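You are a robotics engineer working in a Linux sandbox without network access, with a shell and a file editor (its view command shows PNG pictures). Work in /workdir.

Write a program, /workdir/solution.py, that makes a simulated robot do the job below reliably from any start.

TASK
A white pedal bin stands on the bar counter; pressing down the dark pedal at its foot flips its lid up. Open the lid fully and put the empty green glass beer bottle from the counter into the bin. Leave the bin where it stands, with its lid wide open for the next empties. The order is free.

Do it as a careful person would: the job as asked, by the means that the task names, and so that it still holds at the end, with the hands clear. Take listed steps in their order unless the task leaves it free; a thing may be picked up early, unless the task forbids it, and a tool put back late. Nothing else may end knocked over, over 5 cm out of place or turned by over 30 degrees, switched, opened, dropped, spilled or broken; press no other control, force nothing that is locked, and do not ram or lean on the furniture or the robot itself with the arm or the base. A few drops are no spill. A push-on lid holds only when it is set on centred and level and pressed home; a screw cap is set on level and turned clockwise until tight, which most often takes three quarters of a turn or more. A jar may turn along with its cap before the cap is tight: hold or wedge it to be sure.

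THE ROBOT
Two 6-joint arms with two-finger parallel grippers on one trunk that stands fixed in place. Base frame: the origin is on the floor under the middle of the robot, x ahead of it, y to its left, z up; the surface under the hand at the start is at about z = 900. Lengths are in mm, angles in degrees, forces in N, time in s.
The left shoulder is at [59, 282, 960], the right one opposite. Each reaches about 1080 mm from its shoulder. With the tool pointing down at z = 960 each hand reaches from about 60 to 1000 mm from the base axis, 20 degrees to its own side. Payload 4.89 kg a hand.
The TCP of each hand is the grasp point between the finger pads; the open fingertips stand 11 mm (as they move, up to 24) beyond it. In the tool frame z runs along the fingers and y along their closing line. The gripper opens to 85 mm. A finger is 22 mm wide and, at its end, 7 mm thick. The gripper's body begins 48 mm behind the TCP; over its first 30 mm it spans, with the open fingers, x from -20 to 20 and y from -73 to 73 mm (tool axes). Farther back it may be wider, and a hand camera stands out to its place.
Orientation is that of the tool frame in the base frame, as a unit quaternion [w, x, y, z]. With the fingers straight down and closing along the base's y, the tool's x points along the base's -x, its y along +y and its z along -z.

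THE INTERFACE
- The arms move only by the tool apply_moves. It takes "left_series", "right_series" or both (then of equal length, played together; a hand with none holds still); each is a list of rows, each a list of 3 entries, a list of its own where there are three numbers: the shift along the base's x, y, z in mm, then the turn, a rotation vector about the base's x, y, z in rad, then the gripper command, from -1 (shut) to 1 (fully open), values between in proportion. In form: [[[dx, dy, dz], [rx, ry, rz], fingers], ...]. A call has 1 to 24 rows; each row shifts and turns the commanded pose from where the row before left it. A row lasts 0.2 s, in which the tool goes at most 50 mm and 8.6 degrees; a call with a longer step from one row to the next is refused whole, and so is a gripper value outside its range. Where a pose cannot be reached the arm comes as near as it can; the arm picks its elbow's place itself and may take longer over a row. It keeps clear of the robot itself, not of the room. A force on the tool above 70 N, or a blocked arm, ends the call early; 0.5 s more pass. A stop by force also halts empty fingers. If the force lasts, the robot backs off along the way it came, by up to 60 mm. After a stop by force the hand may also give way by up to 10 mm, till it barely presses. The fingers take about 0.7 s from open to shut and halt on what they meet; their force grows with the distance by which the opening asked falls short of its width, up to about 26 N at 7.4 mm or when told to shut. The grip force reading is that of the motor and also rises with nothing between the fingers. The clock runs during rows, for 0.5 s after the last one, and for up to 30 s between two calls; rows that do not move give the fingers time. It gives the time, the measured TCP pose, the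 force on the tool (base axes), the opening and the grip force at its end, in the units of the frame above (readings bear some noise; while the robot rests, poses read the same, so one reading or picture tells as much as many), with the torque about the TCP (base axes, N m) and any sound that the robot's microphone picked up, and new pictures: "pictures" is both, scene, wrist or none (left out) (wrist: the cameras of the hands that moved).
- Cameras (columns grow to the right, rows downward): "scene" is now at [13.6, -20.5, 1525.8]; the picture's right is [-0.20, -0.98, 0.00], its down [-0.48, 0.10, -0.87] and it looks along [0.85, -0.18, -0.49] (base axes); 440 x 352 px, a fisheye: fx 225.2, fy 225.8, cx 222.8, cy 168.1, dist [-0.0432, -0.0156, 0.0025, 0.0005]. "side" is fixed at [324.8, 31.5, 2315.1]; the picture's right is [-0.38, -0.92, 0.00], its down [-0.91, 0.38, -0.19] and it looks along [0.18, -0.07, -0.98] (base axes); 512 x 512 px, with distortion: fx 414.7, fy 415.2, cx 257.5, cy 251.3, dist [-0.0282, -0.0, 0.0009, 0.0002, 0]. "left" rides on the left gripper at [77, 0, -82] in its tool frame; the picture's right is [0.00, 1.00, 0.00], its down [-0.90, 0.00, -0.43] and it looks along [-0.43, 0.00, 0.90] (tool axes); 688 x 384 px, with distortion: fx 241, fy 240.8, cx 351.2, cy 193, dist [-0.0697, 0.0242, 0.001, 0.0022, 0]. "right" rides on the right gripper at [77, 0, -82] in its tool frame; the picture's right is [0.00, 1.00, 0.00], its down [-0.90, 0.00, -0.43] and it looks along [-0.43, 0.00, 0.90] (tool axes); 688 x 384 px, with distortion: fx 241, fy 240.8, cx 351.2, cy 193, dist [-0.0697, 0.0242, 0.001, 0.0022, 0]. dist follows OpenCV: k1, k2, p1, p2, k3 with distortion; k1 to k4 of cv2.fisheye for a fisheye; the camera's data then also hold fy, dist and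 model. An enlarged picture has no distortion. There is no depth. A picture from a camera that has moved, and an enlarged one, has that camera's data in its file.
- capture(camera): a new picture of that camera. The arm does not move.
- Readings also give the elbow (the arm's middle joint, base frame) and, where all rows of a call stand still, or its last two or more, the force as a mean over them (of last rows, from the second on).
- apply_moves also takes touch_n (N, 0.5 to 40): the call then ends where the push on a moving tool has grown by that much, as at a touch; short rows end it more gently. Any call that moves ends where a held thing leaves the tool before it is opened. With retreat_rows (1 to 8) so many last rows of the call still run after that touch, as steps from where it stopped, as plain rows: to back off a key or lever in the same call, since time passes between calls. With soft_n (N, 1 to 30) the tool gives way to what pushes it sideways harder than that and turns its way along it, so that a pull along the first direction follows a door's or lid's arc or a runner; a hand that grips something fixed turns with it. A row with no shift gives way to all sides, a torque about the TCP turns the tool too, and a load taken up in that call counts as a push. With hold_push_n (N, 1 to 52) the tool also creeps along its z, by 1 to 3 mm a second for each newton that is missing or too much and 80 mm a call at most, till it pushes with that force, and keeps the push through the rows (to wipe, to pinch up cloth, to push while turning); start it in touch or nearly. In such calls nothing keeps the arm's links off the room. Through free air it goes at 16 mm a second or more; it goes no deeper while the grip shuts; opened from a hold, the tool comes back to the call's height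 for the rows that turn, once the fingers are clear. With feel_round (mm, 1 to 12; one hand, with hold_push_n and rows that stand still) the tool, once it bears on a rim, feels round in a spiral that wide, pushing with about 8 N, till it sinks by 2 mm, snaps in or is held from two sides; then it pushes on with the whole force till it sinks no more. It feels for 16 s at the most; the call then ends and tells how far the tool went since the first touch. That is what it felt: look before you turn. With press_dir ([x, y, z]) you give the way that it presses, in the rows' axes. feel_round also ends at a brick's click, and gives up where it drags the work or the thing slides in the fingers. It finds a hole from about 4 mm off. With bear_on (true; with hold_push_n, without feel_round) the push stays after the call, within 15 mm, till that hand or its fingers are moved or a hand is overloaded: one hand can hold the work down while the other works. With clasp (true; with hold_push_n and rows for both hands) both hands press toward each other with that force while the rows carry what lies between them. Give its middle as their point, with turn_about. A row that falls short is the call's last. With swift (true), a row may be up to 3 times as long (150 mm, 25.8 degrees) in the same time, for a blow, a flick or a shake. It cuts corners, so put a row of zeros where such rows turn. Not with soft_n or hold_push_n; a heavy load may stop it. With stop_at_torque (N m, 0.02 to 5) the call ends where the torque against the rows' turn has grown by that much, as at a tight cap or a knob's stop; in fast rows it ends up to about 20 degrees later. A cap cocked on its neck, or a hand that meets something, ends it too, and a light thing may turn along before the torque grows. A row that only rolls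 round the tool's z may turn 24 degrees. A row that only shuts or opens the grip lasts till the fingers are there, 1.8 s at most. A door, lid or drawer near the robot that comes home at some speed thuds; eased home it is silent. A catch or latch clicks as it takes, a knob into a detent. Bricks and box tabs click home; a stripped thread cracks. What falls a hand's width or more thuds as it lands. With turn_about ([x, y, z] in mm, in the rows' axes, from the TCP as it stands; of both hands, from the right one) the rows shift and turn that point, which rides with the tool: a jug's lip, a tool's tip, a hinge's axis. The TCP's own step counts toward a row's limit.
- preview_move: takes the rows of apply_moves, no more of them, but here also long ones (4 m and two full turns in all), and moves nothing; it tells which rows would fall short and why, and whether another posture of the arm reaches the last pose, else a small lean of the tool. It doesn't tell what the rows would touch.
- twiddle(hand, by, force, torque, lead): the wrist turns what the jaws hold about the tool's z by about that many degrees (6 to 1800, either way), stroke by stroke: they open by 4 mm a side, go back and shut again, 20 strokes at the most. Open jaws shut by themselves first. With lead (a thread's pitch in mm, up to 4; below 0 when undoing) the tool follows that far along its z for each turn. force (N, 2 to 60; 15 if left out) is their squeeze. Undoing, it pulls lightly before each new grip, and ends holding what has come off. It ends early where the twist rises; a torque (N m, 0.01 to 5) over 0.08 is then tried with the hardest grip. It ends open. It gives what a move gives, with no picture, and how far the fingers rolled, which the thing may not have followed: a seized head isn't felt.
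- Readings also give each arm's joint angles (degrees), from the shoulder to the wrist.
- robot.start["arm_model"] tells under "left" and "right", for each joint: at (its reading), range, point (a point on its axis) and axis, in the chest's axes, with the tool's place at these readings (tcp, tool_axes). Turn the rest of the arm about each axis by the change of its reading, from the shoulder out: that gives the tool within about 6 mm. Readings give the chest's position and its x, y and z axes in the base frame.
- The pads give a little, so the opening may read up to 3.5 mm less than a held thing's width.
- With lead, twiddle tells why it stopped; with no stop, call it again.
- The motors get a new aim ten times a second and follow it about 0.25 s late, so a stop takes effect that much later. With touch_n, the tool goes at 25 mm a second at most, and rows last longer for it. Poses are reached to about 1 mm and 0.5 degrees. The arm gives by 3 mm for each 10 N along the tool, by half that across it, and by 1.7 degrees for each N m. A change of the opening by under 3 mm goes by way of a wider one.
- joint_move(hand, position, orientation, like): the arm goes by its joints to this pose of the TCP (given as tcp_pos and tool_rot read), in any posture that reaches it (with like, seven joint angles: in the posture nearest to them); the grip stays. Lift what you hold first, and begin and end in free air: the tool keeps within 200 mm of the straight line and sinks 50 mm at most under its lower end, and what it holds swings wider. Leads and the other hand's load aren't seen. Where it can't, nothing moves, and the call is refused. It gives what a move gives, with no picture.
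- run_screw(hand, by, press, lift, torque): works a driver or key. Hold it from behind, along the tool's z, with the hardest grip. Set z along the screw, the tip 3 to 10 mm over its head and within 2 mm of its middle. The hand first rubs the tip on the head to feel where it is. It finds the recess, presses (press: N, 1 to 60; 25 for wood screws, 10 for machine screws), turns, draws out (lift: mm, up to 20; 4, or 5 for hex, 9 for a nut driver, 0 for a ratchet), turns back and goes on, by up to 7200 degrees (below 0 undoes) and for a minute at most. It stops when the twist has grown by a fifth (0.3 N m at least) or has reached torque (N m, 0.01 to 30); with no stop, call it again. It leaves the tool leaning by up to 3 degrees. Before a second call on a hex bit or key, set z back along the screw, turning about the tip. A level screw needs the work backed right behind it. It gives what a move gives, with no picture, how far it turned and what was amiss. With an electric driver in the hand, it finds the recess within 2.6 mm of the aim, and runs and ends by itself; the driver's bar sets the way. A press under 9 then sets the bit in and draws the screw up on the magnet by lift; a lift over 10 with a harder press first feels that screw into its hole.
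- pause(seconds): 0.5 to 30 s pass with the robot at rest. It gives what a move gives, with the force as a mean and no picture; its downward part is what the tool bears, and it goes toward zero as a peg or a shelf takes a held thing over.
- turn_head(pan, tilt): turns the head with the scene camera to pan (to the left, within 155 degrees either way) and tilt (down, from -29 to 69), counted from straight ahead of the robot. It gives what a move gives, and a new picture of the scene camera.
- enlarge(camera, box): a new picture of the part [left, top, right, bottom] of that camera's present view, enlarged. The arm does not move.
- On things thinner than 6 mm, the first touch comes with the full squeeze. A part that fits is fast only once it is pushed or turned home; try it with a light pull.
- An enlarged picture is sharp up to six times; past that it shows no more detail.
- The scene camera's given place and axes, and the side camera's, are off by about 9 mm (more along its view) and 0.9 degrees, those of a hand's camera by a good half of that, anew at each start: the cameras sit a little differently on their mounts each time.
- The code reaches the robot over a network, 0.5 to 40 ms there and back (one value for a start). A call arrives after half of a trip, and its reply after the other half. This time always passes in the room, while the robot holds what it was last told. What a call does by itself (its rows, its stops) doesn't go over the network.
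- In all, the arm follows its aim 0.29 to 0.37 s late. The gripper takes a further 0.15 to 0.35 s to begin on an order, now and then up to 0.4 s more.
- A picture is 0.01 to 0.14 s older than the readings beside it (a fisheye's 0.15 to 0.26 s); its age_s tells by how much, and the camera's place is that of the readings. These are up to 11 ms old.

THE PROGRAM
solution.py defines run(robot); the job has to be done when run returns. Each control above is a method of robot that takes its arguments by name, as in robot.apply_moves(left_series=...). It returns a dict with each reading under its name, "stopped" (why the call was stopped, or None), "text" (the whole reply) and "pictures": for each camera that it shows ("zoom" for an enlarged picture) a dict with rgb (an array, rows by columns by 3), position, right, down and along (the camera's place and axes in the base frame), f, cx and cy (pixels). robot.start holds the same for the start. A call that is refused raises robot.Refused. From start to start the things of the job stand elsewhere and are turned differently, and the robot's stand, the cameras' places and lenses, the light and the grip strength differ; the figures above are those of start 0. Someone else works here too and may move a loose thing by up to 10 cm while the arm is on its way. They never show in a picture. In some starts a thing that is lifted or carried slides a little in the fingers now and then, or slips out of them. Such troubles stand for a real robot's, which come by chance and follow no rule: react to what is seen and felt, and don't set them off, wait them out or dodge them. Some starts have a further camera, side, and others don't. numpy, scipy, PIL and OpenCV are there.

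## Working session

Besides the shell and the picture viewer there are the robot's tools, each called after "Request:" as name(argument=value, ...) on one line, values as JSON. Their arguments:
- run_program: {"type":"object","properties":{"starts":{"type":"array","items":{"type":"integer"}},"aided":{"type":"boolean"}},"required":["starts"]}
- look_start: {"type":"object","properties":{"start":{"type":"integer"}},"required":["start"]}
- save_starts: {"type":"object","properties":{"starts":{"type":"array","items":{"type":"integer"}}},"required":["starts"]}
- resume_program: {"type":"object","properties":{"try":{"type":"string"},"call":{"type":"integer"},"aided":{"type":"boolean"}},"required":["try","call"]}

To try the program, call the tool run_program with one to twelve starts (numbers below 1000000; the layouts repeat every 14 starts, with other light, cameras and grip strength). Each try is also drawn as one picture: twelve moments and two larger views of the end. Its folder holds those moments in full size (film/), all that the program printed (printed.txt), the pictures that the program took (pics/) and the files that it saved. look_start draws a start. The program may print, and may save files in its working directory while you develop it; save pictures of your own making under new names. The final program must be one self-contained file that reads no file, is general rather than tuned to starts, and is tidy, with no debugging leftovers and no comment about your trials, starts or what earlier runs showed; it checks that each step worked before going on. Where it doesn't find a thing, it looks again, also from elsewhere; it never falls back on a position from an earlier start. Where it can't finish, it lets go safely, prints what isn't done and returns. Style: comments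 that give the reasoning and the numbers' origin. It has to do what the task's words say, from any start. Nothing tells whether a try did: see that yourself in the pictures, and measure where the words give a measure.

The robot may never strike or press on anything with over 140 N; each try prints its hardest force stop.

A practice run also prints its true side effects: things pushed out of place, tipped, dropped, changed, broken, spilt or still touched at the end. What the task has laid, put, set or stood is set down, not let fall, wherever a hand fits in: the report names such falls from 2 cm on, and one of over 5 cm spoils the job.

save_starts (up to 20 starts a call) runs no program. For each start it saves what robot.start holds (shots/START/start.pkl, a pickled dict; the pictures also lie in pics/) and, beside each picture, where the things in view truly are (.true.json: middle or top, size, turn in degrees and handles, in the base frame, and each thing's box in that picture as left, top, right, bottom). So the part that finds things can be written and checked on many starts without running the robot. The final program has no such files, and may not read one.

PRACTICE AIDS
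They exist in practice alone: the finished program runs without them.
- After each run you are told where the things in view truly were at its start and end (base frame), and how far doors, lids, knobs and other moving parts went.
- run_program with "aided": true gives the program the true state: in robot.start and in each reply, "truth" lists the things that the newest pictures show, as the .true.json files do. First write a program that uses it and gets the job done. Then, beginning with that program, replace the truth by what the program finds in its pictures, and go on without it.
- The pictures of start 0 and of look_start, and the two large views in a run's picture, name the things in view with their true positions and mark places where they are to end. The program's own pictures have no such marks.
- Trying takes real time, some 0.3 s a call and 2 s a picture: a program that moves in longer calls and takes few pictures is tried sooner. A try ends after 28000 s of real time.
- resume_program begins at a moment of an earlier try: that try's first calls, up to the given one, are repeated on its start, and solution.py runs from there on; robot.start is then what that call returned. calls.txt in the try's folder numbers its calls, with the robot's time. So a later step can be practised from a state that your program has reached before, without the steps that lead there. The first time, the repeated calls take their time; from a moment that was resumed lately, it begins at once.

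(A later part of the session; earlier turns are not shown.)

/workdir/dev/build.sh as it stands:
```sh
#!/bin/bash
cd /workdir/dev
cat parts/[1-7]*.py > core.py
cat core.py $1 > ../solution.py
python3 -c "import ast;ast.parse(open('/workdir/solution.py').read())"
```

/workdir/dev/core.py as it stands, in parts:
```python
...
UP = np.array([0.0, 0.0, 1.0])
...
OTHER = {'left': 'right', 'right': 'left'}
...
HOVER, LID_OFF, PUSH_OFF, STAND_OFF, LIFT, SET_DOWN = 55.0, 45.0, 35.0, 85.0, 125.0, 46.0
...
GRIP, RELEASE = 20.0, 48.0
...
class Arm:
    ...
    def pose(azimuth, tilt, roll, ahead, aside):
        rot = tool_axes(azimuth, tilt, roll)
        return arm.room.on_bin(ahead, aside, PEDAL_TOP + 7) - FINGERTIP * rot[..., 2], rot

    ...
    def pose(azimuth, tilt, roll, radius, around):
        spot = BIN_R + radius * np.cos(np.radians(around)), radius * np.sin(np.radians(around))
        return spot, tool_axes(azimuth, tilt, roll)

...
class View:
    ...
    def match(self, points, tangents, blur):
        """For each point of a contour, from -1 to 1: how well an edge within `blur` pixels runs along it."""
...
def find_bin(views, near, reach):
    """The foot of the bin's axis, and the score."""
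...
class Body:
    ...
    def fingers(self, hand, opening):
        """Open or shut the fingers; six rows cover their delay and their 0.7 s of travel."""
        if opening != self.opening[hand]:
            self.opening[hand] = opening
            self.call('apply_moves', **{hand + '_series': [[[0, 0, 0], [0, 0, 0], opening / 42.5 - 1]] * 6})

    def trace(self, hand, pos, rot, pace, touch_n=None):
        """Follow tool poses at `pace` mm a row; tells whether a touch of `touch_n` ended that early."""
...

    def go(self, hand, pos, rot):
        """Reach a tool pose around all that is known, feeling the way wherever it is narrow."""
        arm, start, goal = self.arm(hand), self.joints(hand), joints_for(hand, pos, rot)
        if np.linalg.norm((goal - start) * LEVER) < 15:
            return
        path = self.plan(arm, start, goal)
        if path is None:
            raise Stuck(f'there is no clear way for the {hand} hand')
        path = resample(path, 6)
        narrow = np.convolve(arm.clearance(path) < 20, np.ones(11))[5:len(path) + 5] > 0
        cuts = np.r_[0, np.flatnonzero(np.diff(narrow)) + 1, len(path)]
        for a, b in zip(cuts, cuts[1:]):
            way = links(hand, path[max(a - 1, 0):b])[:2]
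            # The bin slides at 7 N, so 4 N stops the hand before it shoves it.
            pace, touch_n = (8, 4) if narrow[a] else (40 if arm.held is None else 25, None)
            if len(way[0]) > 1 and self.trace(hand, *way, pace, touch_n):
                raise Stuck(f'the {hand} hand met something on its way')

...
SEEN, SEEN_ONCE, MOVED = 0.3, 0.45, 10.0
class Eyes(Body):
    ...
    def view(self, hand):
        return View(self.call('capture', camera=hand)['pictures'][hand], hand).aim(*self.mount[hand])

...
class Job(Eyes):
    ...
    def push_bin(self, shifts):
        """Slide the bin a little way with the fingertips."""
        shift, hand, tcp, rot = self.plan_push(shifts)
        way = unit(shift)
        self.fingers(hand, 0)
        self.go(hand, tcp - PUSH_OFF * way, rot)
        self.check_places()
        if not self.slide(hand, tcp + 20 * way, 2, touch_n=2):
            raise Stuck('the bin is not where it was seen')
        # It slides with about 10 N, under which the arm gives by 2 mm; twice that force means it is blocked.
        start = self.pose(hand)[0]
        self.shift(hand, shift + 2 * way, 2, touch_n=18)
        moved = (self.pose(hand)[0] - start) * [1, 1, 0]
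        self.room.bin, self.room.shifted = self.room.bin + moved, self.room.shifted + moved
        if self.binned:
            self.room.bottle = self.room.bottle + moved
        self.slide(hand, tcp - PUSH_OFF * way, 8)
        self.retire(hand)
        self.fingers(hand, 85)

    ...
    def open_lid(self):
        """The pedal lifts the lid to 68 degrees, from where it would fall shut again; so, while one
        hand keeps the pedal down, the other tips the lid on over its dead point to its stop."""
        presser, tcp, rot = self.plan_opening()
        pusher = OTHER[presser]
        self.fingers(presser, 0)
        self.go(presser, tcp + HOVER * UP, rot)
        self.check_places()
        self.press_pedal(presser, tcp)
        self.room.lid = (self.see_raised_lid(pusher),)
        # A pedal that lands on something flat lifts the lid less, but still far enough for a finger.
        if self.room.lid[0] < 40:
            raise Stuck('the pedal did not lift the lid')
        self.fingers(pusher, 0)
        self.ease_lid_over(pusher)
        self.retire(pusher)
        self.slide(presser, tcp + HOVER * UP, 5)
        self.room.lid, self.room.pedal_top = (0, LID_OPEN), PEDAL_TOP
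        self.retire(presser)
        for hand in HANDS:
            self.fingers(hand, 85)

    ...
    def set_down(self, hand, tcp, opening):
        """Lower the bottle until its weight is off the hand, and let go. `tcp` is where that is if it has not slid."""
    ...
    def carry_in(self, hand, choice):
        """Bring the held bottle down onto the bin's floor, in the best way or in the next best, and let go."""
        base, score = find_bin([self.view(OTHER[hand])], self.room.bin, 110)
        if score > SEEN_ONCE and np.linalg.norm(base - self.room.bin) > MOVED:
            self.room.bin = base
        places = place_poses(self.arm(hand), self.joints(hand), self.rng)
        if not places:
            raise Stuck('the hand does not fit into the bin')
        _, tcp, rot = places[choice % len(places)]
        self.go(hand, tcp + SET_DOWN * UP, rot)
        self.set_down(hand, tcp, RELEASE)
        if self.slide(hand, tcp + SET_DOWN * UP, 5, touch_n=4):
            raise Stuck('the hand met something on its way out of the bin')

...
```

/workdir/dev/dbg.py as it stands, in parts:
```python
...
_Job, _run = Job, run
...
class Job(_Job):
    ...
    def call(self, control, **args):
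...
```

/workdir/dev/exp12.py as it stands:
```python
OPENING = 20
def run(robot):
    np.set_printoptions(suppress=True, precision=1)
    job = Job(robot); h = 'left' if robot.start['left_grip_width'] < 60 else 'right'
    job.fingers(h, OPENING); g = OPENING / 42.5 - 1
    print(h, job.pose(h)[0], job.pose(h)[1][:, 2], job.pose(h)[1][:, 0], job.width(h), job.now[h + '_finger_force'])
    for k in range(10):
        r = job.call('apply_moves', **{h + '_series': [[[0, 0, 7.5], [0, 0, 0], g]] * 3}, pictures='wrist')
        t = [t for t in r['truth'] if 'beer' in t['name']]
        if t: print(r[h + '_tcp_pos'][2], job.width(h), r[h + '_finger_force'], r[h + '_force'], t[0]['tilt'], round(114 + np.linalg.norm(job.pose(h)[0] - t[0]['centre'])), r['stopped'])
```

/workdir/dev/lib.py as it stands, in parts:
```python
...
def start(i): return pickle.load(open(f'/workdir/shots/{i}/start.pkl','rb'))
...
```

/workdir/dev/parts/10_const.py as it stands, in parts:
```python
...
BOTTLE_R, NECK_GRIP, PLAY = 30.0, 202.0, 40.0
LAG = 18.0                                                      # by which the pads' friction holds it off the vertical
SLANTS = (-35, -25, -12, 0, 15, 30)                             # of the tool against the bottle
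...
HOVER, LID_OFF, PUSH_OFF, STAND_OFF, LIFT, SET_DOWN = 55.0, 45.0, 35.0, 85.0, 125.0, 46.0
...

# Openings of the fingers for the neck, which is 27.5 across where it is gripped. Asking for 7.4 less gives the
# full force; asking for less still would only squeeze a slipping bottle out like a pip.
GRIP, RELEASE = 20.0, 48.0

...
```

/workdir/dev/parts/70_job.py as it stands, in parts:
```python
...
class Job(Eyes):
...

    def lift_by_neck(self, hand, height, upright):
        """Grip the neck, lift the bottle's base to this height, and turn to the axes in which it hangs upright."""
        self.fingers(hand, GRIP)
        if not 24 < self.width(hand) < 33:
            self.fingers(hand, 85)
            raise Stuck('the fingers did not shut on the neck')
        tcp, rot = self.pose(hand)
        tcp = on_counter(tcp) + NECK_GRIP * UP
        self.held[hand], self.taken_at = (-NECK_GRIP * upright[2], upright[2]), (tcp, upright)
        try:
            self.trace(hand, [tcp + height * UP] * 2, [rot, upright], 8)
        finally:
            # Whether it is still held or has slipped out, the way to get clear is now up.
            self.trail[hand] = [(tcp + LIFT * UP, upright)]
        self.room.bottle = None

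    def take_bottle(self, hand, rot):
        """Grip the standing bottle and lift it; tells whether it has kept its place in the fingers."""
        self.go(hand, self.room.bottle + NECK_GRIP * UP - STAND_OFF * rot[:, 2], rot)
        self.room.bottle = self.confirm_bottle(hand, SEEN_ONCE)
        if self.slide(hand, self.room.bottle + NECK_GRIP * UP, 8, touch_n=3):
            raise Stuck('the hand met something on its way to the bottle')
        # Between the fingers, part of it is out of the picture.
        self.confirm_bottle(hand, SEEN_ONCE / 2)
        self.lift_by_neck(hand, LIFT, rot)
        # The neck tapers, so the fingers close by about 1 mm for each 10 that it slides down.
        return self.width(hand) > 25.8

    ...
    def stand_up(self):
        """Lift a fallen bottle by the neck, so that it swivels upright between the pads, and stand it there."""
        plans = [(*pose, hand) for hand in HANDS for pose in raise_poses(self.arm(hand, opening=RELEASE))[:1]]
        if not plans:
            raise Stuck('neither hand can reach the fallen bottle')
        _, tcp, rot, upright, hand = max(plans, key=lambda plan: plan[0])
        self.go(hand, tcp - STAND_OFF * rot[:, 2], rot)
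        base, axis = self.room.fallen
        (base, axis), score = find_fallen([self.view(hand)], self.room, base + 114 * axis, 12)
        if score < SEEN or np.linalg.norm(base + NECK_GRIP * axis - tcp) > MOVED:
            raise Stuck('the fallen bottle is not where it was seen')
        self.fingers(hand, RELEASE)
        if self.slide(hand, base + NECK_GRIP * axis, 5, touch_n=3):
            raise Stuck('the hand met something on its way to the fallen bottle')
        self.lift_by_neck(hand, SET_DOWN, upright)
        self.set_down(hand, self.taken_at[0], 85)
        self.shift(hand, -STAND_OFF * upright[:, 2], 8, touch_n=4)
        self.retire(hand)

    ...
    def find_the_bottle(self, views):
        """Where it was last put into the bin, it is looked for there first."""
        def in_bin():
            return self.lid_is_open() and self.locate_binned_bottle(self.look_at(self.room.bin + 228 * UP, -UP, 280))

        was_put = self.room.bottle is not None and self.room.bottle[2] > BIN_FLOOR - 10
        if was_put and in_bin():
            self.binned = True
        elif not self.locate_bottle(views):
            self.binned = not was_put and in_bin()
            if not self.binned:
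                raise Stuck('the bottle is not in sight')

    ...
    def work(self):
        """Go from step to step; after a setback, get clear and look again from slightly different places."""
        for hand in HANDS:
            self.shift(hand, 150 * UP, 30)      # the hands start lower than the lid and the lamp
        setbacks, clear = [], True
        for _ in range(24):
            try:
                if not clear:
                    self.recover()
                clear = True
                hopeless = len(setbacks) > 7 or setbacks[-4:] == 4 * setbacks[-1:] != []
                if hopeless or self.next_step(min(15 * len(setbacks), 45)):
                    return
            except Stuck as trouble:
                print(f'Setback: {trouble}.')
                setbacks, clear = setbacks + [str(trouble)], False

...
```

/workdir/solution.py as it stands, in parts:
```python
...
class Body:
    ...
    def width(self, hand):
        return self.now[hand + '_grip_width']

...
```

Request:
resume_program(try="036_start34", call=93, aided=true)

```text
start 34: the program ran to its end; ended at 566 s after 96 calls; force stops 0; side effects: none; picture: runs/040_start34/film.png
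truly, at the start (base frame, mm): pedal bin lid middle [712.0, -50.0, 1263.0], turned to -0.0 degrees (shut 0.0, open 94.0); empty beer bottle middle [481.0, -114.0, 1014.0], turned 69.0 degrees; pedal bin middle [713.0, -50.0, 1072.0], turned -90.0 degrees; paper cup middle [534.0, 402.0, 933.0], turned -90.0 degrees; paper napkins middle [650.0, 150.0, 966.0], turned -70.0 degrees; marker pen middle [541.0, 216.0, 909.0], turned 5.0 degrees; cream bowl middle [631.0, 326.0, 928.0], turned -90.0 degrees; order pad middle [404.0, 277.0, 904.0], turned -110.0 degrees; bar lamp switch middle [640.0, -371.0, 919.0], turned to 10.0 degrees (shut -10.0, open 10.0); olive money case lid middle [590.0, 521.0, 979.0], turned to -0.0 degrees (shut 0.0, open 95.0); sticky notes middle [496.0, 114.0, 905.0], turned -80.0 degrees; napkin holder middle [650.0, 150.0, 947.0], turned -70.0 degrees; yellow token tin lid middle [429.0, 529.0, 969.0], turned to -0.0 degrees (shut 0.0, open 95.0); pedal middle [563.0, -50.0, 939.0], turned to -0.0 degrees (shut 0.0, open 6.0); olive money case middle [591.0, 521.0, 935.0], turned -86.0 degrees; yellow token tin middle [430.0, 529.0, 930.0], turned -86.0 degrees
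truly, at the end (base frame, mm): pedal bin lid middle [861.0, -50.0, 1374.0], turned to 94.0 degrees (shut 0.0, open 94.0); empty beer bottle middle [710.0, -80.0, 1038.0], turned 40.0 degrees; pedal bin middle [713.0, -50.0, 1072.0], turned -90.0 degrees
truly, parts that move: pedal bin lid turns from 0 (shut) to 94 (open) degrees: -0 at the start, -0 to 94 on the way, 94 at the end; bar lamp switch turns from -10 (shut) to 10 (open) degrees: 10 at the start, 10 to 10 on the way, 10 at the end; olive money case lid turns from 0 (shut) to 95 (open) degrees: -0 at the start, -0 to -0 on the way, -0 at the end; yellow token tin lid turns from 0 (shut) to 95 (open) degrees: -0 at the start, -0 to -0 on the way, -0 at the end; pedal turns from 0 (shut) to 6 (open) degrees: -0 at the start, -0 to -0 on the way, -0 at the end
stand_up t 318.5
w26.3@1091 w26.3@1148 set_down right [ 433. -308. 1102.] 85 t 377.4
w26.3@1148 tilt [1] -2.12 w26.3@1120 w26.3@1101 w26.3@1101 tilt [1] -2.23 w26.3@1101 w26.3@1101 tilt [1] 2.63 take_bottle left t 442.6
w29.0@1227   -> True 29.0 
carry_in left 0 t 485.1
w29.0@1277 w29.0@1510 w29.0@1220 w29.0@1173 set_down left [ 707.  -84. 1126.] 48.0 t 501.6
w29.0@1173 tilt [1] -2.09 w29.0@1144 w29.0@1127 w29.0@1128 tilt [1] -2.11 w29.0@1127 w29.0@1127 tilt [1] -0.47 The bottle is in the bin, and the lid is open.
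cpu 92
```

```bash
cd /workdir/dev; cat dbg.py > exp13.py; cat >> exp13.py <<'E'
TURN = -28
def run(robot):
    job = _Job(robot); h = 'left' if robot.start['left_grip_width'] < 40 else 'right'
    job.opening[h] = GRIP
    pos, rot = job.pose(h)
    turn = Rotation.from_rotvec(TURN * rot[:, 0] * [1, 1, 0], degrees=True).as_matrix()
    job.trace(h, [pos - 105 * UP], [turn @ rot], 10)
    job.fingers(h, 85)
    job.call('pause', seconds=2)
    job.trace(h, [pos + 100 * UP], [rot], 20)
    print([t for t in job.call('capture', camera='scene').get('truth', []) if 'bottle' in t['name']])
    robot.start = job.now
    _run(robot); print('cpu', round(time.process_time()))
E
./build.sh exp13.py
```

```text
(no output)
```

Request:
resume_program(try="035_start35", call=75, aided=true)

```text
start 35: the program ran to its end; ended at 526 s after 93 calls; force stops 0; side effects: none; picture: runs/041_start35/film.png
truly, at the start (base frame, mm): pedal bin lid middle [658.0, -100.0, 1263.0], turned to -0.0 degrees (shut 0.0, open 94.0); empty beer bottle middle [420.0, -336.0, 1014.0], turned -61.0 degrees; pedal bin middle [659.0, -100.0, 1072.0], turned -90.0 degrees; paper cup middle [480.0, 352.0, 933.0], turned -90.0 degrees; cream bowl middle [576.0, 276.0, 928.0], turned -90.0 degrees; olive money case lid middle [536.0, 471.0, 979.0], turned to -0.0 degrees (shut 0.0, open 95.0); paper napkins middle [596.0, 100.0, 966.0], turned -70.0 degrees; marker pen middle [486.0, 166.0, 909.0], turned 5.0 degrees; pedal middle [509.0, -100.0, 939.0], turned to -0.0 degrees (shut 0.0, open 6.0); yellow token tin lid middle [375.0, 479.0, 969.0], turned to -0.0 degrees (shut 0.0, open 95.0); olive money case middle [537.0, 471.0, 935.0], turned -86.0 degrees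; order pad middle [350.0, 227.0, 904.0], turned -110.0 degrees; napkin holder middle [596.0, 100.0, 947.0], turned -70.0 degrees; bar lamp switch middle [690.0, -421.0, 919.0], turned to 10.0 degrees (shut -10.0, open 10.0); yellow token tin middle [376.0, 479.0, 930.0], turned -86.0 degrees; paper cup middle [660.0, 505.0, 943.0], turned -90.0 degrees
truly, at the end (base frame, mm): pedal bin lid middle [807.0, -100.0, 1374.0], turned to 94.0 degrees (shut 0.0, open 94.0); empty beer bottle middle [658.0, -106.0, 1038.0], turned 133.0 degrees; pedal bin middle [659.0, -100.0, 1072.0], turned -90.0 degrees
truly, parts that move: pedal bin lid turns from 0 (shut) to 94 (open) degrees: -0 at the start, -0 to 94 on the way, 94 at the end; olive money case lid turns from 0 (shut) to 95 (open) degrees: -0 at the start, -0 to -0 on the way, -0 at the end; pedal turns from 0 (shut) to 6 (open) degrees: -0 at the start, -0 to 6.5 on the way, -0 at the end; yellow token tin lid turns from 0 (shut) to 95 (open) degrees: -0 at the start, -0 to -0 on the way, -0 at the end; bar lamp switch turns from -10 (shut) to 10 (open) degrees: 10 at the start, 10 to 10 on the way, 10 at the end
[{'name': 'empty beer bottle', 'centre': [437.0, -433.0, 928.0], 'size': [60.0, 60.0, 228.0], 'yaw': 64.0, 'tilt': 91, 'foot_top_z': [886.0, 969.0]}]
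stand_up t 294.2
w25.9@1091 w20.1@1114 Setback: the bottle has slipped out of the fingers.
recover t 353.0
take_bottle right t 407.2
w28.9@1227   -> True 28.9 
carry_in right 0 t 444.8
w28.9@1271 w28.9@1506 w28.9@1214 w28.9@1172 set_down right [ 658. -106. 1126.] 48.0 t 462.0
w28.9@1172 tilt [0] -2.11 w28.9@1144 w28.9@1127 w28.9@1127 tilt [0] -2.22 w28.9@1127 w28.9@1127 tilt [0] -0.06 The bottle is in the bin, and the lid is open.
cpu 86
```

```bash
cd /workdir/dev; awk '$2>335 && $2<354' ../runs/041_start35/calls.txt; grep -a fallen ../runs/041_start35/finds.txt; ./build.sh exp12.py
```

```text
99 336.6 s apply_moves
100 336.7 s capture
101 339.4 s apply_moves
102 344.0 s apply_moves
103 346.3 s apply_moves
104 351.4 s apply_moves
105 353.0 s apply_moves
find_fallen 6 (array([ 334.8, -383.1,  930. ]), array([ 0.9, -0.4, -0. ])) 0.48
find_fallen 1 (array([ 332.2, -382.8,  930. ]), array([ 0.9, -0.4, -0. ])) 0.62
```

Request:
resume_program(try="041_start35", call=102, aided=true)

```text
start 35: the program ran to its end; ended at 359 s after 11 calls; force stops 0; side effects: none; picture: runs/042_start35/film.png
truly, at the start (base frame, mm): pedal bin lid middle [658.0, -100.0, 1263.0], turned to -0.0 degrees (shut 0.0, open 94.0); empty beer bottle middle [420.0, -336.0, 1014.0], turned -61.0 degrees; pedal bin middle [659.0, -100.0, 1072.0], turned -90.0 degrees; paper cup middle [480.0, 352.0, 933.0], turned -90.0 degrees; cream bowl middle [576.0, 276.0, 928.0], turned -90.0 degrees; olive money case lid middle [536.0, 471.0, 979.0], turned to -0.0 degrees (shut 0.0, open 95.0); paper napkins middle [596.0, 100.0, 966.0], turned -70.0 degrees; marker pen middle [486.0, 166.0, 909.0], turned 5.0 degrees; pedal middle [509.0, -100.0, 939.0], turned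 to -0.0 degrees (shut 0.0, open 6.0); yellow token tin lid middle [375.0, 479.0, 969.0], turned to -0.0 degrees (shut 0.0, open 95.0); olive money case middle [537.0, 471.0, 935.0], turned -86.0 degrees; order pad middle [350.0, 227.0, 904.0], turned -110.0 degrees; napkin holder middle [596.0, 100.0, 947.0], turned -70.0 degrees; bar lamp switch middle [690.0, -421.0, 919.0], turned to 10.0 degrees (shut -10.0, open 10.0); yellow token tin middle [376.0, 479.0, 930.0], turned -86.0 degrees; paper cup middle [660.0, 505.0, 943.0], turned -90.0 degrees
truly, at the end (base frame, mm): pedal bin lid middle [807.0, -100.0, 1374.0], turned to 94.0 degrees (shut 0.0, open 94.0); empty beer bottle middle [495.0, -461.0, 1014.0], turned 82.0 degrees; pedal bin middle [659.0, -100.0, 1072.0], turned -90.0 degrees; bar lamp switch middle [690.0, -421.0, 919.0], turned to 10.0 degrees (shut -10.0, open 10.0); pedal middle [509.0, -100.0, 939.0], turned to -0.0 degrees (shut 0.0, open 6.0)
truly, parts that move: pedal bin lid turns from 0 (shut) to 94 (open) degrees: -0 at the start, -0 to 94 on the way, 94 at the end; olive money case lid turns from 0 (shut) to 95 (open) degrees: -0 at the start, -0 to -0 on the way, -0 at the end; pedal turns from 0 (shut) to 6 (open) degrees: -0 at the start, -0 to -0 on the way, -0 at the end; yellow token tin lid turns from 0 (shut) to 95 (open) degrees: -0 at the start, -0 to -0 on the way, -0 at the end; bar lamp switch turns from -10 (shut) to 10 (open) degrees: 10 at the start, 10 to 10 on the way, 10 at the end
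right [ 513.8 -471.2  930.5] [ 0. -0. -1.] [-0.9  0.4 -0. ] 25.9 18.9
953.5 25.9 18.8 [-0.3, -0.6, -1.0] 84 200 None
976.1 25.9 18.7 [-0.3, -0.8, -1.5] 76 201 None
998.5 25.9 18.0 [-0.1, 0.2, -1.3] 69 202 None
1020.0 25.9 18.9 [-0.5, -0.4, -1.7] 61 203 None
1043.8 25.9 18.4 [0.7, -0.7, -1.7] 52 203 None
1065.7 25.9 18.3 [-1.0, 0.0, -1.5] 41 204 None
1087.7 25.9 18.4 [-0.2, 0.0, -2.0] 27 204 None
1111.3 20.0 0.0 [0.8, -0.4, -0.4] 0 214 stopped in row 3 (right hand): the held thing left the tool; the commanded pose is now the measured one
1133.2 20.0 0.0 [0.7, -0.2, -0.6] 0 235 None
1156.1 20.0 0.1 [-0.4, 0.1, 0.3] 0 258 None
```

```bash
cd /workdir/dev; sed -i 's/^OPENING = 20/OPENING = 0/' exp12.py; ./build.sh exp12.py
```

```text
(no output)
```

Request:
resume_program(try="041_start35", call=102, aided=true)

```text
start 35: the program ran to its end; ended at 359 s after 11 calls; force stops 0; side effects: bar beer is still touched; picture: runs/043_start35/film.png
truly, at the start (base frame, mm): pedal bin lid middle [658.0, -100.0, 1263.0], turned to -0.0 degrees (shut 0.0, open 94.0); empty beer bottle middle [420.0, -336.0, 1014.0], turned -61.0 degrees; pedal bin middle [659.0, -100.0, 1072.0], turned -90.0 degrees; paper cup middle [480.0, 352.0, 933.0], turned -90.0 degrees; cream bowl middle [576.0, 276.0, 928.0], turned -90.0 degrees; olive money case lid middle [536.0, 471.0, 979.0], turned to -0.0 degrees (shut 0.0, open 95.0); paper napkins middle [596.0, 100.0, 966.0], turned -70.0 degrees; marker pen middle [486.0, 166.0, 909.0], turned 5.0 degrees; pedal middle [509.0, -100.0, 939.0], turned to -0.0 degrees (shut 0.0, open 6.0); yellow token tin lid middle [375.0, 479.0, 969.0], turned to -0.0 degrees (shut 0.0, open 95.0); olive money case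 middle [537.0, 471.0, 935.0], turned -86.0 degrees; order pad middle [350.0, 227.0, 904.0], turned -110.0 degrees; napkin holder middle [596.0, 100.0, 947.0], turned -70.0 degrees; bar lamp switch middle [690.0, -421.0, 919.0], turned to 10.0 degrees (shut -10.0, open 10.0); yellow token tin middle [376.0, 479.0, 930.0], turned -86.0 degrees; paper cup middle [660.0, 505.0, 943.0], turned -90.0 degrees
truly, at the end (base frame, mm): pedal bin lid middle [807.0, -100.0, 1374.0], turned to 94.0 degrees (shut 0.0, open 94.0); empty beer bottle middle [473.0, -451.0, 1080.0], turned 85.0 degrees; pedal bin middle [659.0, -100.0, 1072.0], turned -90.0 degrees; bar lamp switch middle [690.0, -421.0, 919.0], turned to 10.0 degrees (shut -10.0, open 10.0); pedal middle [509.0, -100.0, 939.0], turned to -0.0 degrees (shut 0.0, open 6.0)
truly, parts that move: pedal bin lid turns from 0 (shut) to 94 (open) degrees: -0 at the start, -0 to 94 on the way, 94 at the end; olive money case lid turns from 0 (shut) to 95 (open) degrees: -0 at the start, -0 to -0 on the way, -0 at the end; pedal turns from 0 (shut) to 6 (open) degrees: -0 at the start, -0 to -0 on the way, -0 at the end; yellow token tin lid turns from 0 (shut) to 95 (open) degrees: -0 at the start, -0 to -0 on the way, -0 at the end; bar lamp switch turns from -10 (shut) to 10 (open) degrees: 10 at the start, 10 to 10 on the way, 10 at the end
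right [ 513.8 -471.2  930.5] [ 0. -0. -1.] [-0.9  0.4 -0. ] 25.9 33.8
953.9 25.9 33.8 [-0.3, -0.6, -1.3] 84 201 None
976.0 25.9 33.9 [-0.2, -0.9, -1.6] 77 201 None
998.5 25.9 33.4 [0.0, 0.1, -1.7] 69 202 None
1020.5 25.9 34.3 [-0.5, -0.5, -2.0] 61 203 None
1043.8 25.9 33.8 [0.8, -0.7, -1.9] 52 203 None
1065.6 25.9 33.7 [0.5, 0.5, -2.0] 41 204 None
1088.1 25.9 34.2 [0.7, -0.4, -1.9] 27 203 None
1111.1 25.9 33.8 [0.8, -0.4, -2.6] 25 204 None
1133.0 25.9 33.7 [-0.9, 0.7, -2.4] 24 203 None
1155.8 25.9 33.9 [-1.3, -0.4, -2.0] 24 203 None
```

```bash
cd /workdir/dev; python3 - <<'E'
p='parts/70_job.py'; s=open(p).read()
s=s.replace("def lift_by_neck(self, hand, height, upright):","def lift_by_neck(self, hand, opening, height, upright):")
s=s.replace('''upright."""
        self.fingers(hand, GRIP)''','''upright."""
        self.fingers(hand, opening)''')
s=s.replace("self.lift_by_neck(hand, LIFT, rot)","self.lift_by_neck(hand, GRIP, LIFT, rot)")
s=s.replace("        self.lift_by_neck(hand, SET_DOWN, upright)","        # As it swivels, the neck comes to the pads' edge, where it takes the hardest grip to hold it.\n        self.lift_by_neck(hand, 0, SET_DOWN, upright)")
open(p,'w').write(s)
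p='parts/10_const.py'; s=open(p).read()
s=s.replace("LAG = 18.0","LAG = 20.0").replace("GRIP, RELEASE = 20.0, 48.0","GRIP, RELEASE = 19.0, 48.0").replace("which is 27.5 across where it is gripped. Asking for 7.4 less gives the\n# full force;","which reads 26.4 or more where it is gripped. Asking for 7.4 less gives\n# the rated force;")
open(p,'w').write(s)
E
grep -n -B3 -A2 "^GRIP" parts/10_const.py
cat dbg.py > exp14.py; cat >> exp14.py <<'E'
# pretend that somebody moved things: falsify what the survey saw, once each
_fb, _sv = Job.find_the_bottle, Job.survey
FAKE = {'bin': [(45, -40, 0)], 'bottle': [(0, 0, 0), (0, 0, 0), (-55, 75, 0)]}
def survey(self, scatter):
    v = _sv(self, scatter)
    if FAKE['bin']: self.room.bin = self.room.bin + FAKE['bin'].pop(0); print('faked bin', self.room.bin)
    return v
def find_the_bottle(self, views):
    _fb(self, views)
    if FAKE['bottle']: self.room.bottle = self.room.bottle + FAKE['bottle'].pop(0); print('faked bottle', self.room.bottle)
Job.survey, Job.find_the_bottle = survey, find_the_bottle
E
./build.sh exp14.py
```

```text
46-
47-# Openings of the fingers for the neck, which reads 26.4 or more where it is gripped. Asking for 7.4 less gives
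48-# the rated force; asking for less still would only squeeze a slipping bottle out like a pip.
49:GRIP, RELEASE = 19.0, 48.0
50-
51-
```

Request:
run_program(starts=[41], aided=true)

```text
start 41: the program ran to its end; ended at 445 s after 141 calls; force stops 1, the hardest at 70 N; side effects: none; picture: runs/044_start41/film.png
truly, at the start (base frame, mm): pedal bin lid middle [756.0, -50.0, 1263.0], turned to -0.0 degrees (shut 0.0, open 94.0); empty beer bottle middle [479.0, -365.0, 1014.0], turned 117.0 degrees; pedal bin middle [757.0, -50.0, 1072.0], turned -90.0 degrees; paper cup middle [577.0, 402.0, 933.0], turned -90.0 degrees; order pad middle [447.0, 277.0, 904.0], turned -110.0 degrees; marker pen middle [584.0, 216.0, 909.0], turned 5.0 degrees; paper napkins middle [693.0, 150.0, 966.0], turned -70.0 degrees; cream bowl middle [674.0, 326.0, 928.0], turned -90.0 degrees; yellow token tin lid middle [472.0, 529.0, 969.0], turned to -0.0 degrees (shut 0.0, open 95.0); sticky notes middle [540.0, 114.0, 905.0], turned -80.0 degrees; olive money case lid middle [633.0, 521.0, 979.0], turned to -0.0 degrees (shut 0.0, open 95.0); bar lamp switch middle [690.0, -371.0, 919.0], turned to 10.0 degrees (shut -10.0, open 10.0); pedal middle [607.0, -50.0, 939.0], turned to -0.0 degrees (shut 0.0, open 6.0); napkin holder middle [693.0, 150.0, 947.0], turned -70.0 degrees; yellow token tin middle [473.0, 529.0, 930.0], turned -86.0 degrees; olive money case middle [634.0, 521.0, 935.0], turned -86.0 degrees
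truly, at the end (base frame, mm): pedal bin lid middle [904.0, -45.0, 1374.0], turned to 94.0 degrees (shut 0.0, open 94.0); empty beer bottle middle [744.0, -85.0, 1038.0], turned 105.0 degrees; pedal bin middle [756.0, -51.0, 1072.0], turned -88.0 degrees
truly, parts that move: pedal bin lid turns from 0 (shut) to 94 (open) degrees: -0 at the start, -0 to 94 on the way, 94 at the end; yellow token tin lid turns from 0 (shut) to 95 (open) degrees: -0 at the start, -0 to -0 on the way, -0 at the end; olive money case lid turns from 0 (shut) to 95 (open) degrees: -0 at the start, -0 to -0 on the way, -0 at the end; bar lamp switch turns from -10 (shut) to 10 (open) degrees: 10 at the start, 10 to 10 on the way, 10 at the end; pedal turns from 0 (shut) to 6 (open) degrees: -0 at the start, -0 to 6.5 on the way, -0 at the end
faked bin [802.2 -91.3 900. ]
faked bottle [ 479.  -366.5  900. ]
open_lid t 36.2
Setback: the left hand did not get through (stopped in row 20 (left hand): the force on the tool passed its limit at 70 N (the readings are from after the stop); the commanded pose is now the measured one).
recover t 63.9
faked bottle [ 478.9 -366.2  900. ]
open_lid t 110.7
press_pedal right [588. -59. 973.] t 139.2
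  heard click 148.7
  -> None 0.0 [ -0.   1. -34.]
ease_lid_over left t 168.9
faked bottle [ 424.  -291.8  900. ]
take_bottle left t 244.4
Setback: the bottle is not where it was seen.
recover t 277.3
take_bottle left t 315.6
w27.7@1227   -> True 27.7 
carry_in left 0 t 355.4
w27.7@1270 w27.7@1449 w27.3@1517 w27.3@1401 w27.3@1220 w27.3@1172 set_down left [ 742. -108. 1126.] 48.0 t 384.1
w27.3@1172 tilt [7] -2.25 w27.3@1145 w27.3@1128 w27.3@1128 tilt [7] -1.58 w27.3@1128 w27.3@1128 tilt [7] 0.09 The bottle is in the bin, and the lid is open.
cpu 112
```

```bash
cd /workdir/runs; python3 - <<'E'
import glob,re,numpy as np
for f in sorted(glob.glob('03[05]*/finds.txt')):
    ref=None; out=[]
    for l in open(f):
        m=re.match(r'find_bin (\d+) \[\s*([-\d.]+)\s+([-\d.]+).*\] ([\d.]+)',l)
        if m:
            n,p,s=int(m[1]),np.array([float(m[2]),float(m[3])]),float(m[4])
            if n>2: ref=p
            else: out.append(f'{n}:{np.linalg.norm(p-ref):.1f}/{s}')
    print(f[:11],*out)
E
```

```text
030_start30 2:0.6/0.61 1:121.1/0.25 1:121.4/0.24 1:2.2/0.83
030_start32 2:1.2/0.4 1:1.3/0.52
030_start36 2:1.1/0.58 1:1.4/0.66
030_start43 2:2.1/0.72 2:2.3/0.6 2:2.0/0.67
035_start34 2:0.1/0.6 1:0.4/0.6
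035_start35 2:0.2/0.71 1:1.6/0.82
035_start37 2:1.1/0.66 1:1.2/0.71
035_start38 2:1.2/0.54 1:2.5/0.44
035_start40 2:1.4/0.66 1:1.3/0.74
035_start42 2:1.8/0.63 1:1.0/0.71
035_start47 2:0.4/0.74 2:1.5/0.64 1:1.6/0.7 2:1.1/0.61
035_start53 2:1.6/0.64 2:0.4/0.75 1:1.4/0.81
035_start57 2:1.0/0.73 2:1.3/0.62 2:0.8/0.68 1:0.4/0.81 2:1.0/0.68 2:0.9/0.63
```

```bash
cd /workdir/dev; python3 - <<'E'
p='parts/60_body.py'; s=open(p).read()
s=s.replace('''    def go(self, hand, pos, rot):
        """Reach a tool pose around all that is known, feeling the way wherever it is narrow."""''','''    def go(self, hand, pos, rot, check=None):
        """Reach a tool pose around all that is known, feeling the way wherever it is narrow.

        `check` is called 400 and 200 before the end: above the bin's rim, and above the bottle's top."""''')
s=s.replace('''        cuts = np.r_[0, np.flatnonzero(np.diff(narrow)) + 1, len(path)]
        for a, b in zip(cuts, cuts[1:]):
''','''        halts = [max(len(path) - before // 6, 0) for before in (400, 200) if check]
        cuts = sorted({0, *np.flatnonzero(np.diff(narrow)) + 1, *halts, len(path)})
        for a, b in zip(cuts, cuts[1:]):
            if a in halts:
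                check()
''')
open(p,'w').write(s)
p='parts/70_job.py'; s=open(p).read()
s=s.replace("self.go(hand, tcp - PUSH_OFF * way, rot)","self.go(hand, tcp - PUSH_OFF * way, rot, self.check_places)")
s=s.replace("self.go(presser, tcp + HOVER * UP, rot)","self.go(presser, tcp + HOVER * UP, rot, self.check_places)")
s=s.replace('''        base, score = find_bin([self.view(OTHER[hand])], self.room.bin, 110)
        if score > SEEN_ONCE and np.linalg.norm(base - self.room.bin) > MOVED:
            self.room.bin = base
''','')
s=s.replace("self.go(hand, tcp + SET_DOWN * UP, rot)\n        self.set_down(hand, tcp, RELEASE)","self.go(hand, tcp + SET_DOWN * UP, rot, self.check_places)\n        self.set_down(hand, tcp, RELEASE)")
open(p,'w').write(s)
E
sed -i "s/FAKE = .*/FAKE = {'bin': [(45, -40, 0)], 'bottle': [(0, 0, 0), (-30, -85, 0)]}/" exp14.py; ./build.sh exp14.py; grep -n "check_places" core.py
```

```text
1197:    def check_places(self):
1248:        self.go(hand, tcp - PUSH_OFF * way, rot, self.check_places)
1249:        self.check_places()
1349:        self.go(presser, tcp + HOVER * UP, rot, self.check_places)
1350:        self.check_places()
1477:        self.go(hand, tcp + SET_DOWN * UP, rot, self.check_places)
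```

Request:
run_program(starts=[40], aided=true)

```text
start 40: the program ran to its end; ended at 521 s after 185 calls; force stops 0; side effects: none; picture: runs/045_start40/film.png
truly, at the start (base frame, mm): pedal bin lid middle [736.0, -50.0, 1263.0], turned to -0.0 degrees (shut 0.0, open 94.0); empty beer bottle middle [461.0, -53.0, 1014.0], turned 106.0 degrees; pedal bin middle [737.0, -50.0, 1072.0], turned -90.0 degrees; paper cup middle [558.0, 402.0, 933.0], turned -90.0 degrees; marker pen middle [565.0, 216.0, 909.0], turned 5.0 degrees; paper napkins middle [674.0, 150.0, 966.0], turned -70.0 degrees; order pad middle [428.0, 277.0, 904.0], turned -110.0 degrees; cream bowl middle [655.0, 326.0, 928.0], turned -90.0 degrees; olive money case lid middle [614.0, 521.0, 979.0], turned to -0.0 degrees (shut 0.0, open 95.0); yellow token tin lid middle [453.0, 529.0, 969.0], turned to -0.0 degrees (shut 0.0, open 95.0); sticky notes middle [520.0, 114.0, 905.0], turned -80.0 degrees; bar lamp switch middle [690.0, -371.0, 919.0], turned to 10.0 degrees (shut -10.0, open 10.0); napkin holder middle [674.0, 150.0, 947.0], turned -70.0 degrees; pedal middle [587.0, -50.0, 939.0], turned to -0.0 degrees (shut 0.0, open 6.0); yellow token tin middle [454.0, 529.0, 930.0], turned -86.0 degrees; olive money case middle [615.0, 521.0, 935.0], turned -86.0 degrees
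truly, at the end (base frame, mm): pedal bin lid middle [885.0, -50.0, 1374.0], turned to 94.0 degrees (shut 0.0, open 94.0); empty beer bottle middle [738.0, -59.0, 1038.0], turned 153.0 degrees; pedal bin middle [737.0, -50.0, 1072.0], turned -90.0 degrees
truly, parts that move: pedal bin lid turns from 0 (shut) to 94 (open) degrees: -0 at the start, -0 to 94 on the way, 94 at the end; olive money case lid turns from 0 (shut) to 95 (open) degrees: -0 at the start, -0 to -0 on the way, -0 at the end; yellow token tin lid turns from 0 (shut) to 95 (open) degrees: -0 at the start, -0 to -0 on the way, -0 at the end; bar lamp switch turns from -10 (shut) to 10 (open) degrees: 10 at the start, 10 to 10 on the way, 10 at the end; pedal turns from 0 (shut) to 6 (open) degrees: -0 at the start, -0 to 6.5 on the way, -0 at the end
faked bin [782.7 -91.4 900. ]
faked bottle [461.9 -52.9 900. ]
open_lid t 36.0
Setback: the bin has been moved.
recover t 62.6
faked bottle [ 431.3 -139.2  900. ]
open_lid t 106.1
Setback: the bottle has been moved.
recover t 129.0
open_lid t 167.2
press_pedal left [575.  -9. 970.] t 193.8
  heard click 203.3
  -> None 0.0 [ -0.   0. -34.]
ease_lid_over right t 226.9
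take_bottle left t 309.5
w19.0@1217 Setback: the bottle has slipped out of the fingers.
recover t 348.9
take_bottle left t 395.4
w27.0@1227   -> True 27.0 
carry_in left 0 t 440.6
w27.0@1493 w27.0@1391 w27.0@1217 w27.0@1172 set_down left [ 737.  -58. 1126.] 48.0 t 456.2
w27.0@1172 tilt [1] -2.19 w27.0@1145 w27.0@1128 w27.0@1128 tilt [1] -2.19 w27.0@1128 w27.0@1128 tilt [1] 0.02 The bottle is in the bin, and the lid is open.
cpu 126
```

```bash
cd /workdir/dev; python3 - <<'E'
p='parts/70_job.py'; s=open(p).read()
s=s.replace("return self.width(hand) > 25.8","return self.width(hand) > 25.5")
s=s.replace('''            self.binned = not was_put and in_bin()
''','''            # A bottle that was let go inside the bin cannot have left it, even if it has tipped over there.
            self.binned = was_put or in_bin()
''')
s=s.replace('''                hopeless = len(setbacks) > 7 or setbacks[-4:] == 4 * setbacks[-1:] != []
''','''                hopeless = len(setbacks) > 7 or (len(setbacks) > 3 and len(set(setbacks[-4:])) == 1)
''')
s=s.replace('''"""Go from step to step; after a setback, get clear and look again from slightly different places."""''',
'''"""Go from step to step; after a setback, get clear and look again from slightly different places.

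        It gives up after eight setbacks, or after the same one four times running."""''')
open(p,'w').write(s)
E
./build.sh; cd ..; awk 'length>120{print FILENAME": "FNR": "length}' dev/parts/*.py; python3 -m pyflakes solution.py 2>&1 | head; python3 - <<'E'
import re,ast
s=open('/workdir/solution.py').read()
names=set(re.findall(r'^\s*def (\w+)',s,re.M))|set(re.findall(r'\b[A-Z][A-Z_]{2,}\b',s))
print([n for n in names if len(re.findall(r'\b'+n+r'\b',s))<2])
print(re.findall(r'(?i).*\b(?:trial|tries|earlier|debug|layout|practice|start \d|runs?)\b.*',s))
E
```

```text
dev/parts/40_plan.py: 164: 133
dev/parts/40_plan.py: 238: 141
dev/parts/50_view.py: 46: 123
dev/parts/50_view.py: 139: 122
dev/parts/55_find.py: 142: 122
dev/parts/55_find.py: 147: 125
dev/parts/65_eyes.py: 51: 126
dev/parts/70_job.py: 150: 123
python3.13: No module named pyflakes
['run', 'INTER_LINEAR', 'BFGS']
['    `known` are postures of earlier routes, which lead the trees through passages found before."""', '        """For each point of a contour, from -1 to 1: how well an edge within `blur` pixels runs along it."""', 'def run(robot):']
```

```bash
cd /workdir/dev; cat build.sh; wc -l parts/*; awk 'length>120{print FILENAME":"FNR": "$0}' parts/*
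```

```text
#!/bin/bash
cd /workdir/dev
cat parts/[1-7]*.py > core.py
cat core.py $1 > ../solution.py
python3 -c "import ast;ast.parse(open('/workdir/solution.py').read())"
   95 parts/10_const.py
   91 parts/20_arm.py
  150 parts/30_room.py
  300 parts/40_plan.py
  141 parts/50_view.py
  167 parts/55_find.py
  131 parts/60_body.py
  143 parts/65_eyes.py
  378 parts/70_job.py
 1596 total
parts/40_plan.py:164:             for angle, above, touching in [(start, -LID_OFF, [])] + [(a, -10, ['lid']) for a in np.linspace(start, LID_OPEN + 3, 4)]]
parts/40_plan.py:238:                                holding.clearance_along([tcp + h * UP for h in (LIFT / 2, LIFT + 10)], rot, ['counter', 'clutter', 'pedal'])])
parts/50_view.py:46:         values = cv2.remap(image, np.float32(flat.real), np.float32(flat.imag), cv2.INTER_LINEAR, borderValue=[np.nan] * 4)
parts/50_view.py:139:         return support(views, lambda view: (view.tcp + (points - shift[:, None]) @ view.axes, tangents @ view.axes), blur)
parts/55_find.py:142:         lip, beside = (view.sample(view.green, view.pixel(seen(view, rings=[(223, r, ROUND)])[0]))[0] for r in (12.5, 23))
parts/55_find.py:147:     return 0.7 * support(views, lambda view: seen(view, sides, rings), blur) + 0.3 * mean_in_sight(list(map(greener, views)))
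parts/65_eyes.py:51:         poses = [(*pose, hand) for hand in HANDS for pose in view_poses(self.arm(hand), target, wish, distance, self.rng)[:1]]
parts/70_job.py:150:         """For each hand and slant of the grip that can do both: the ways to take the bottle and to stand it in the bin."""
```

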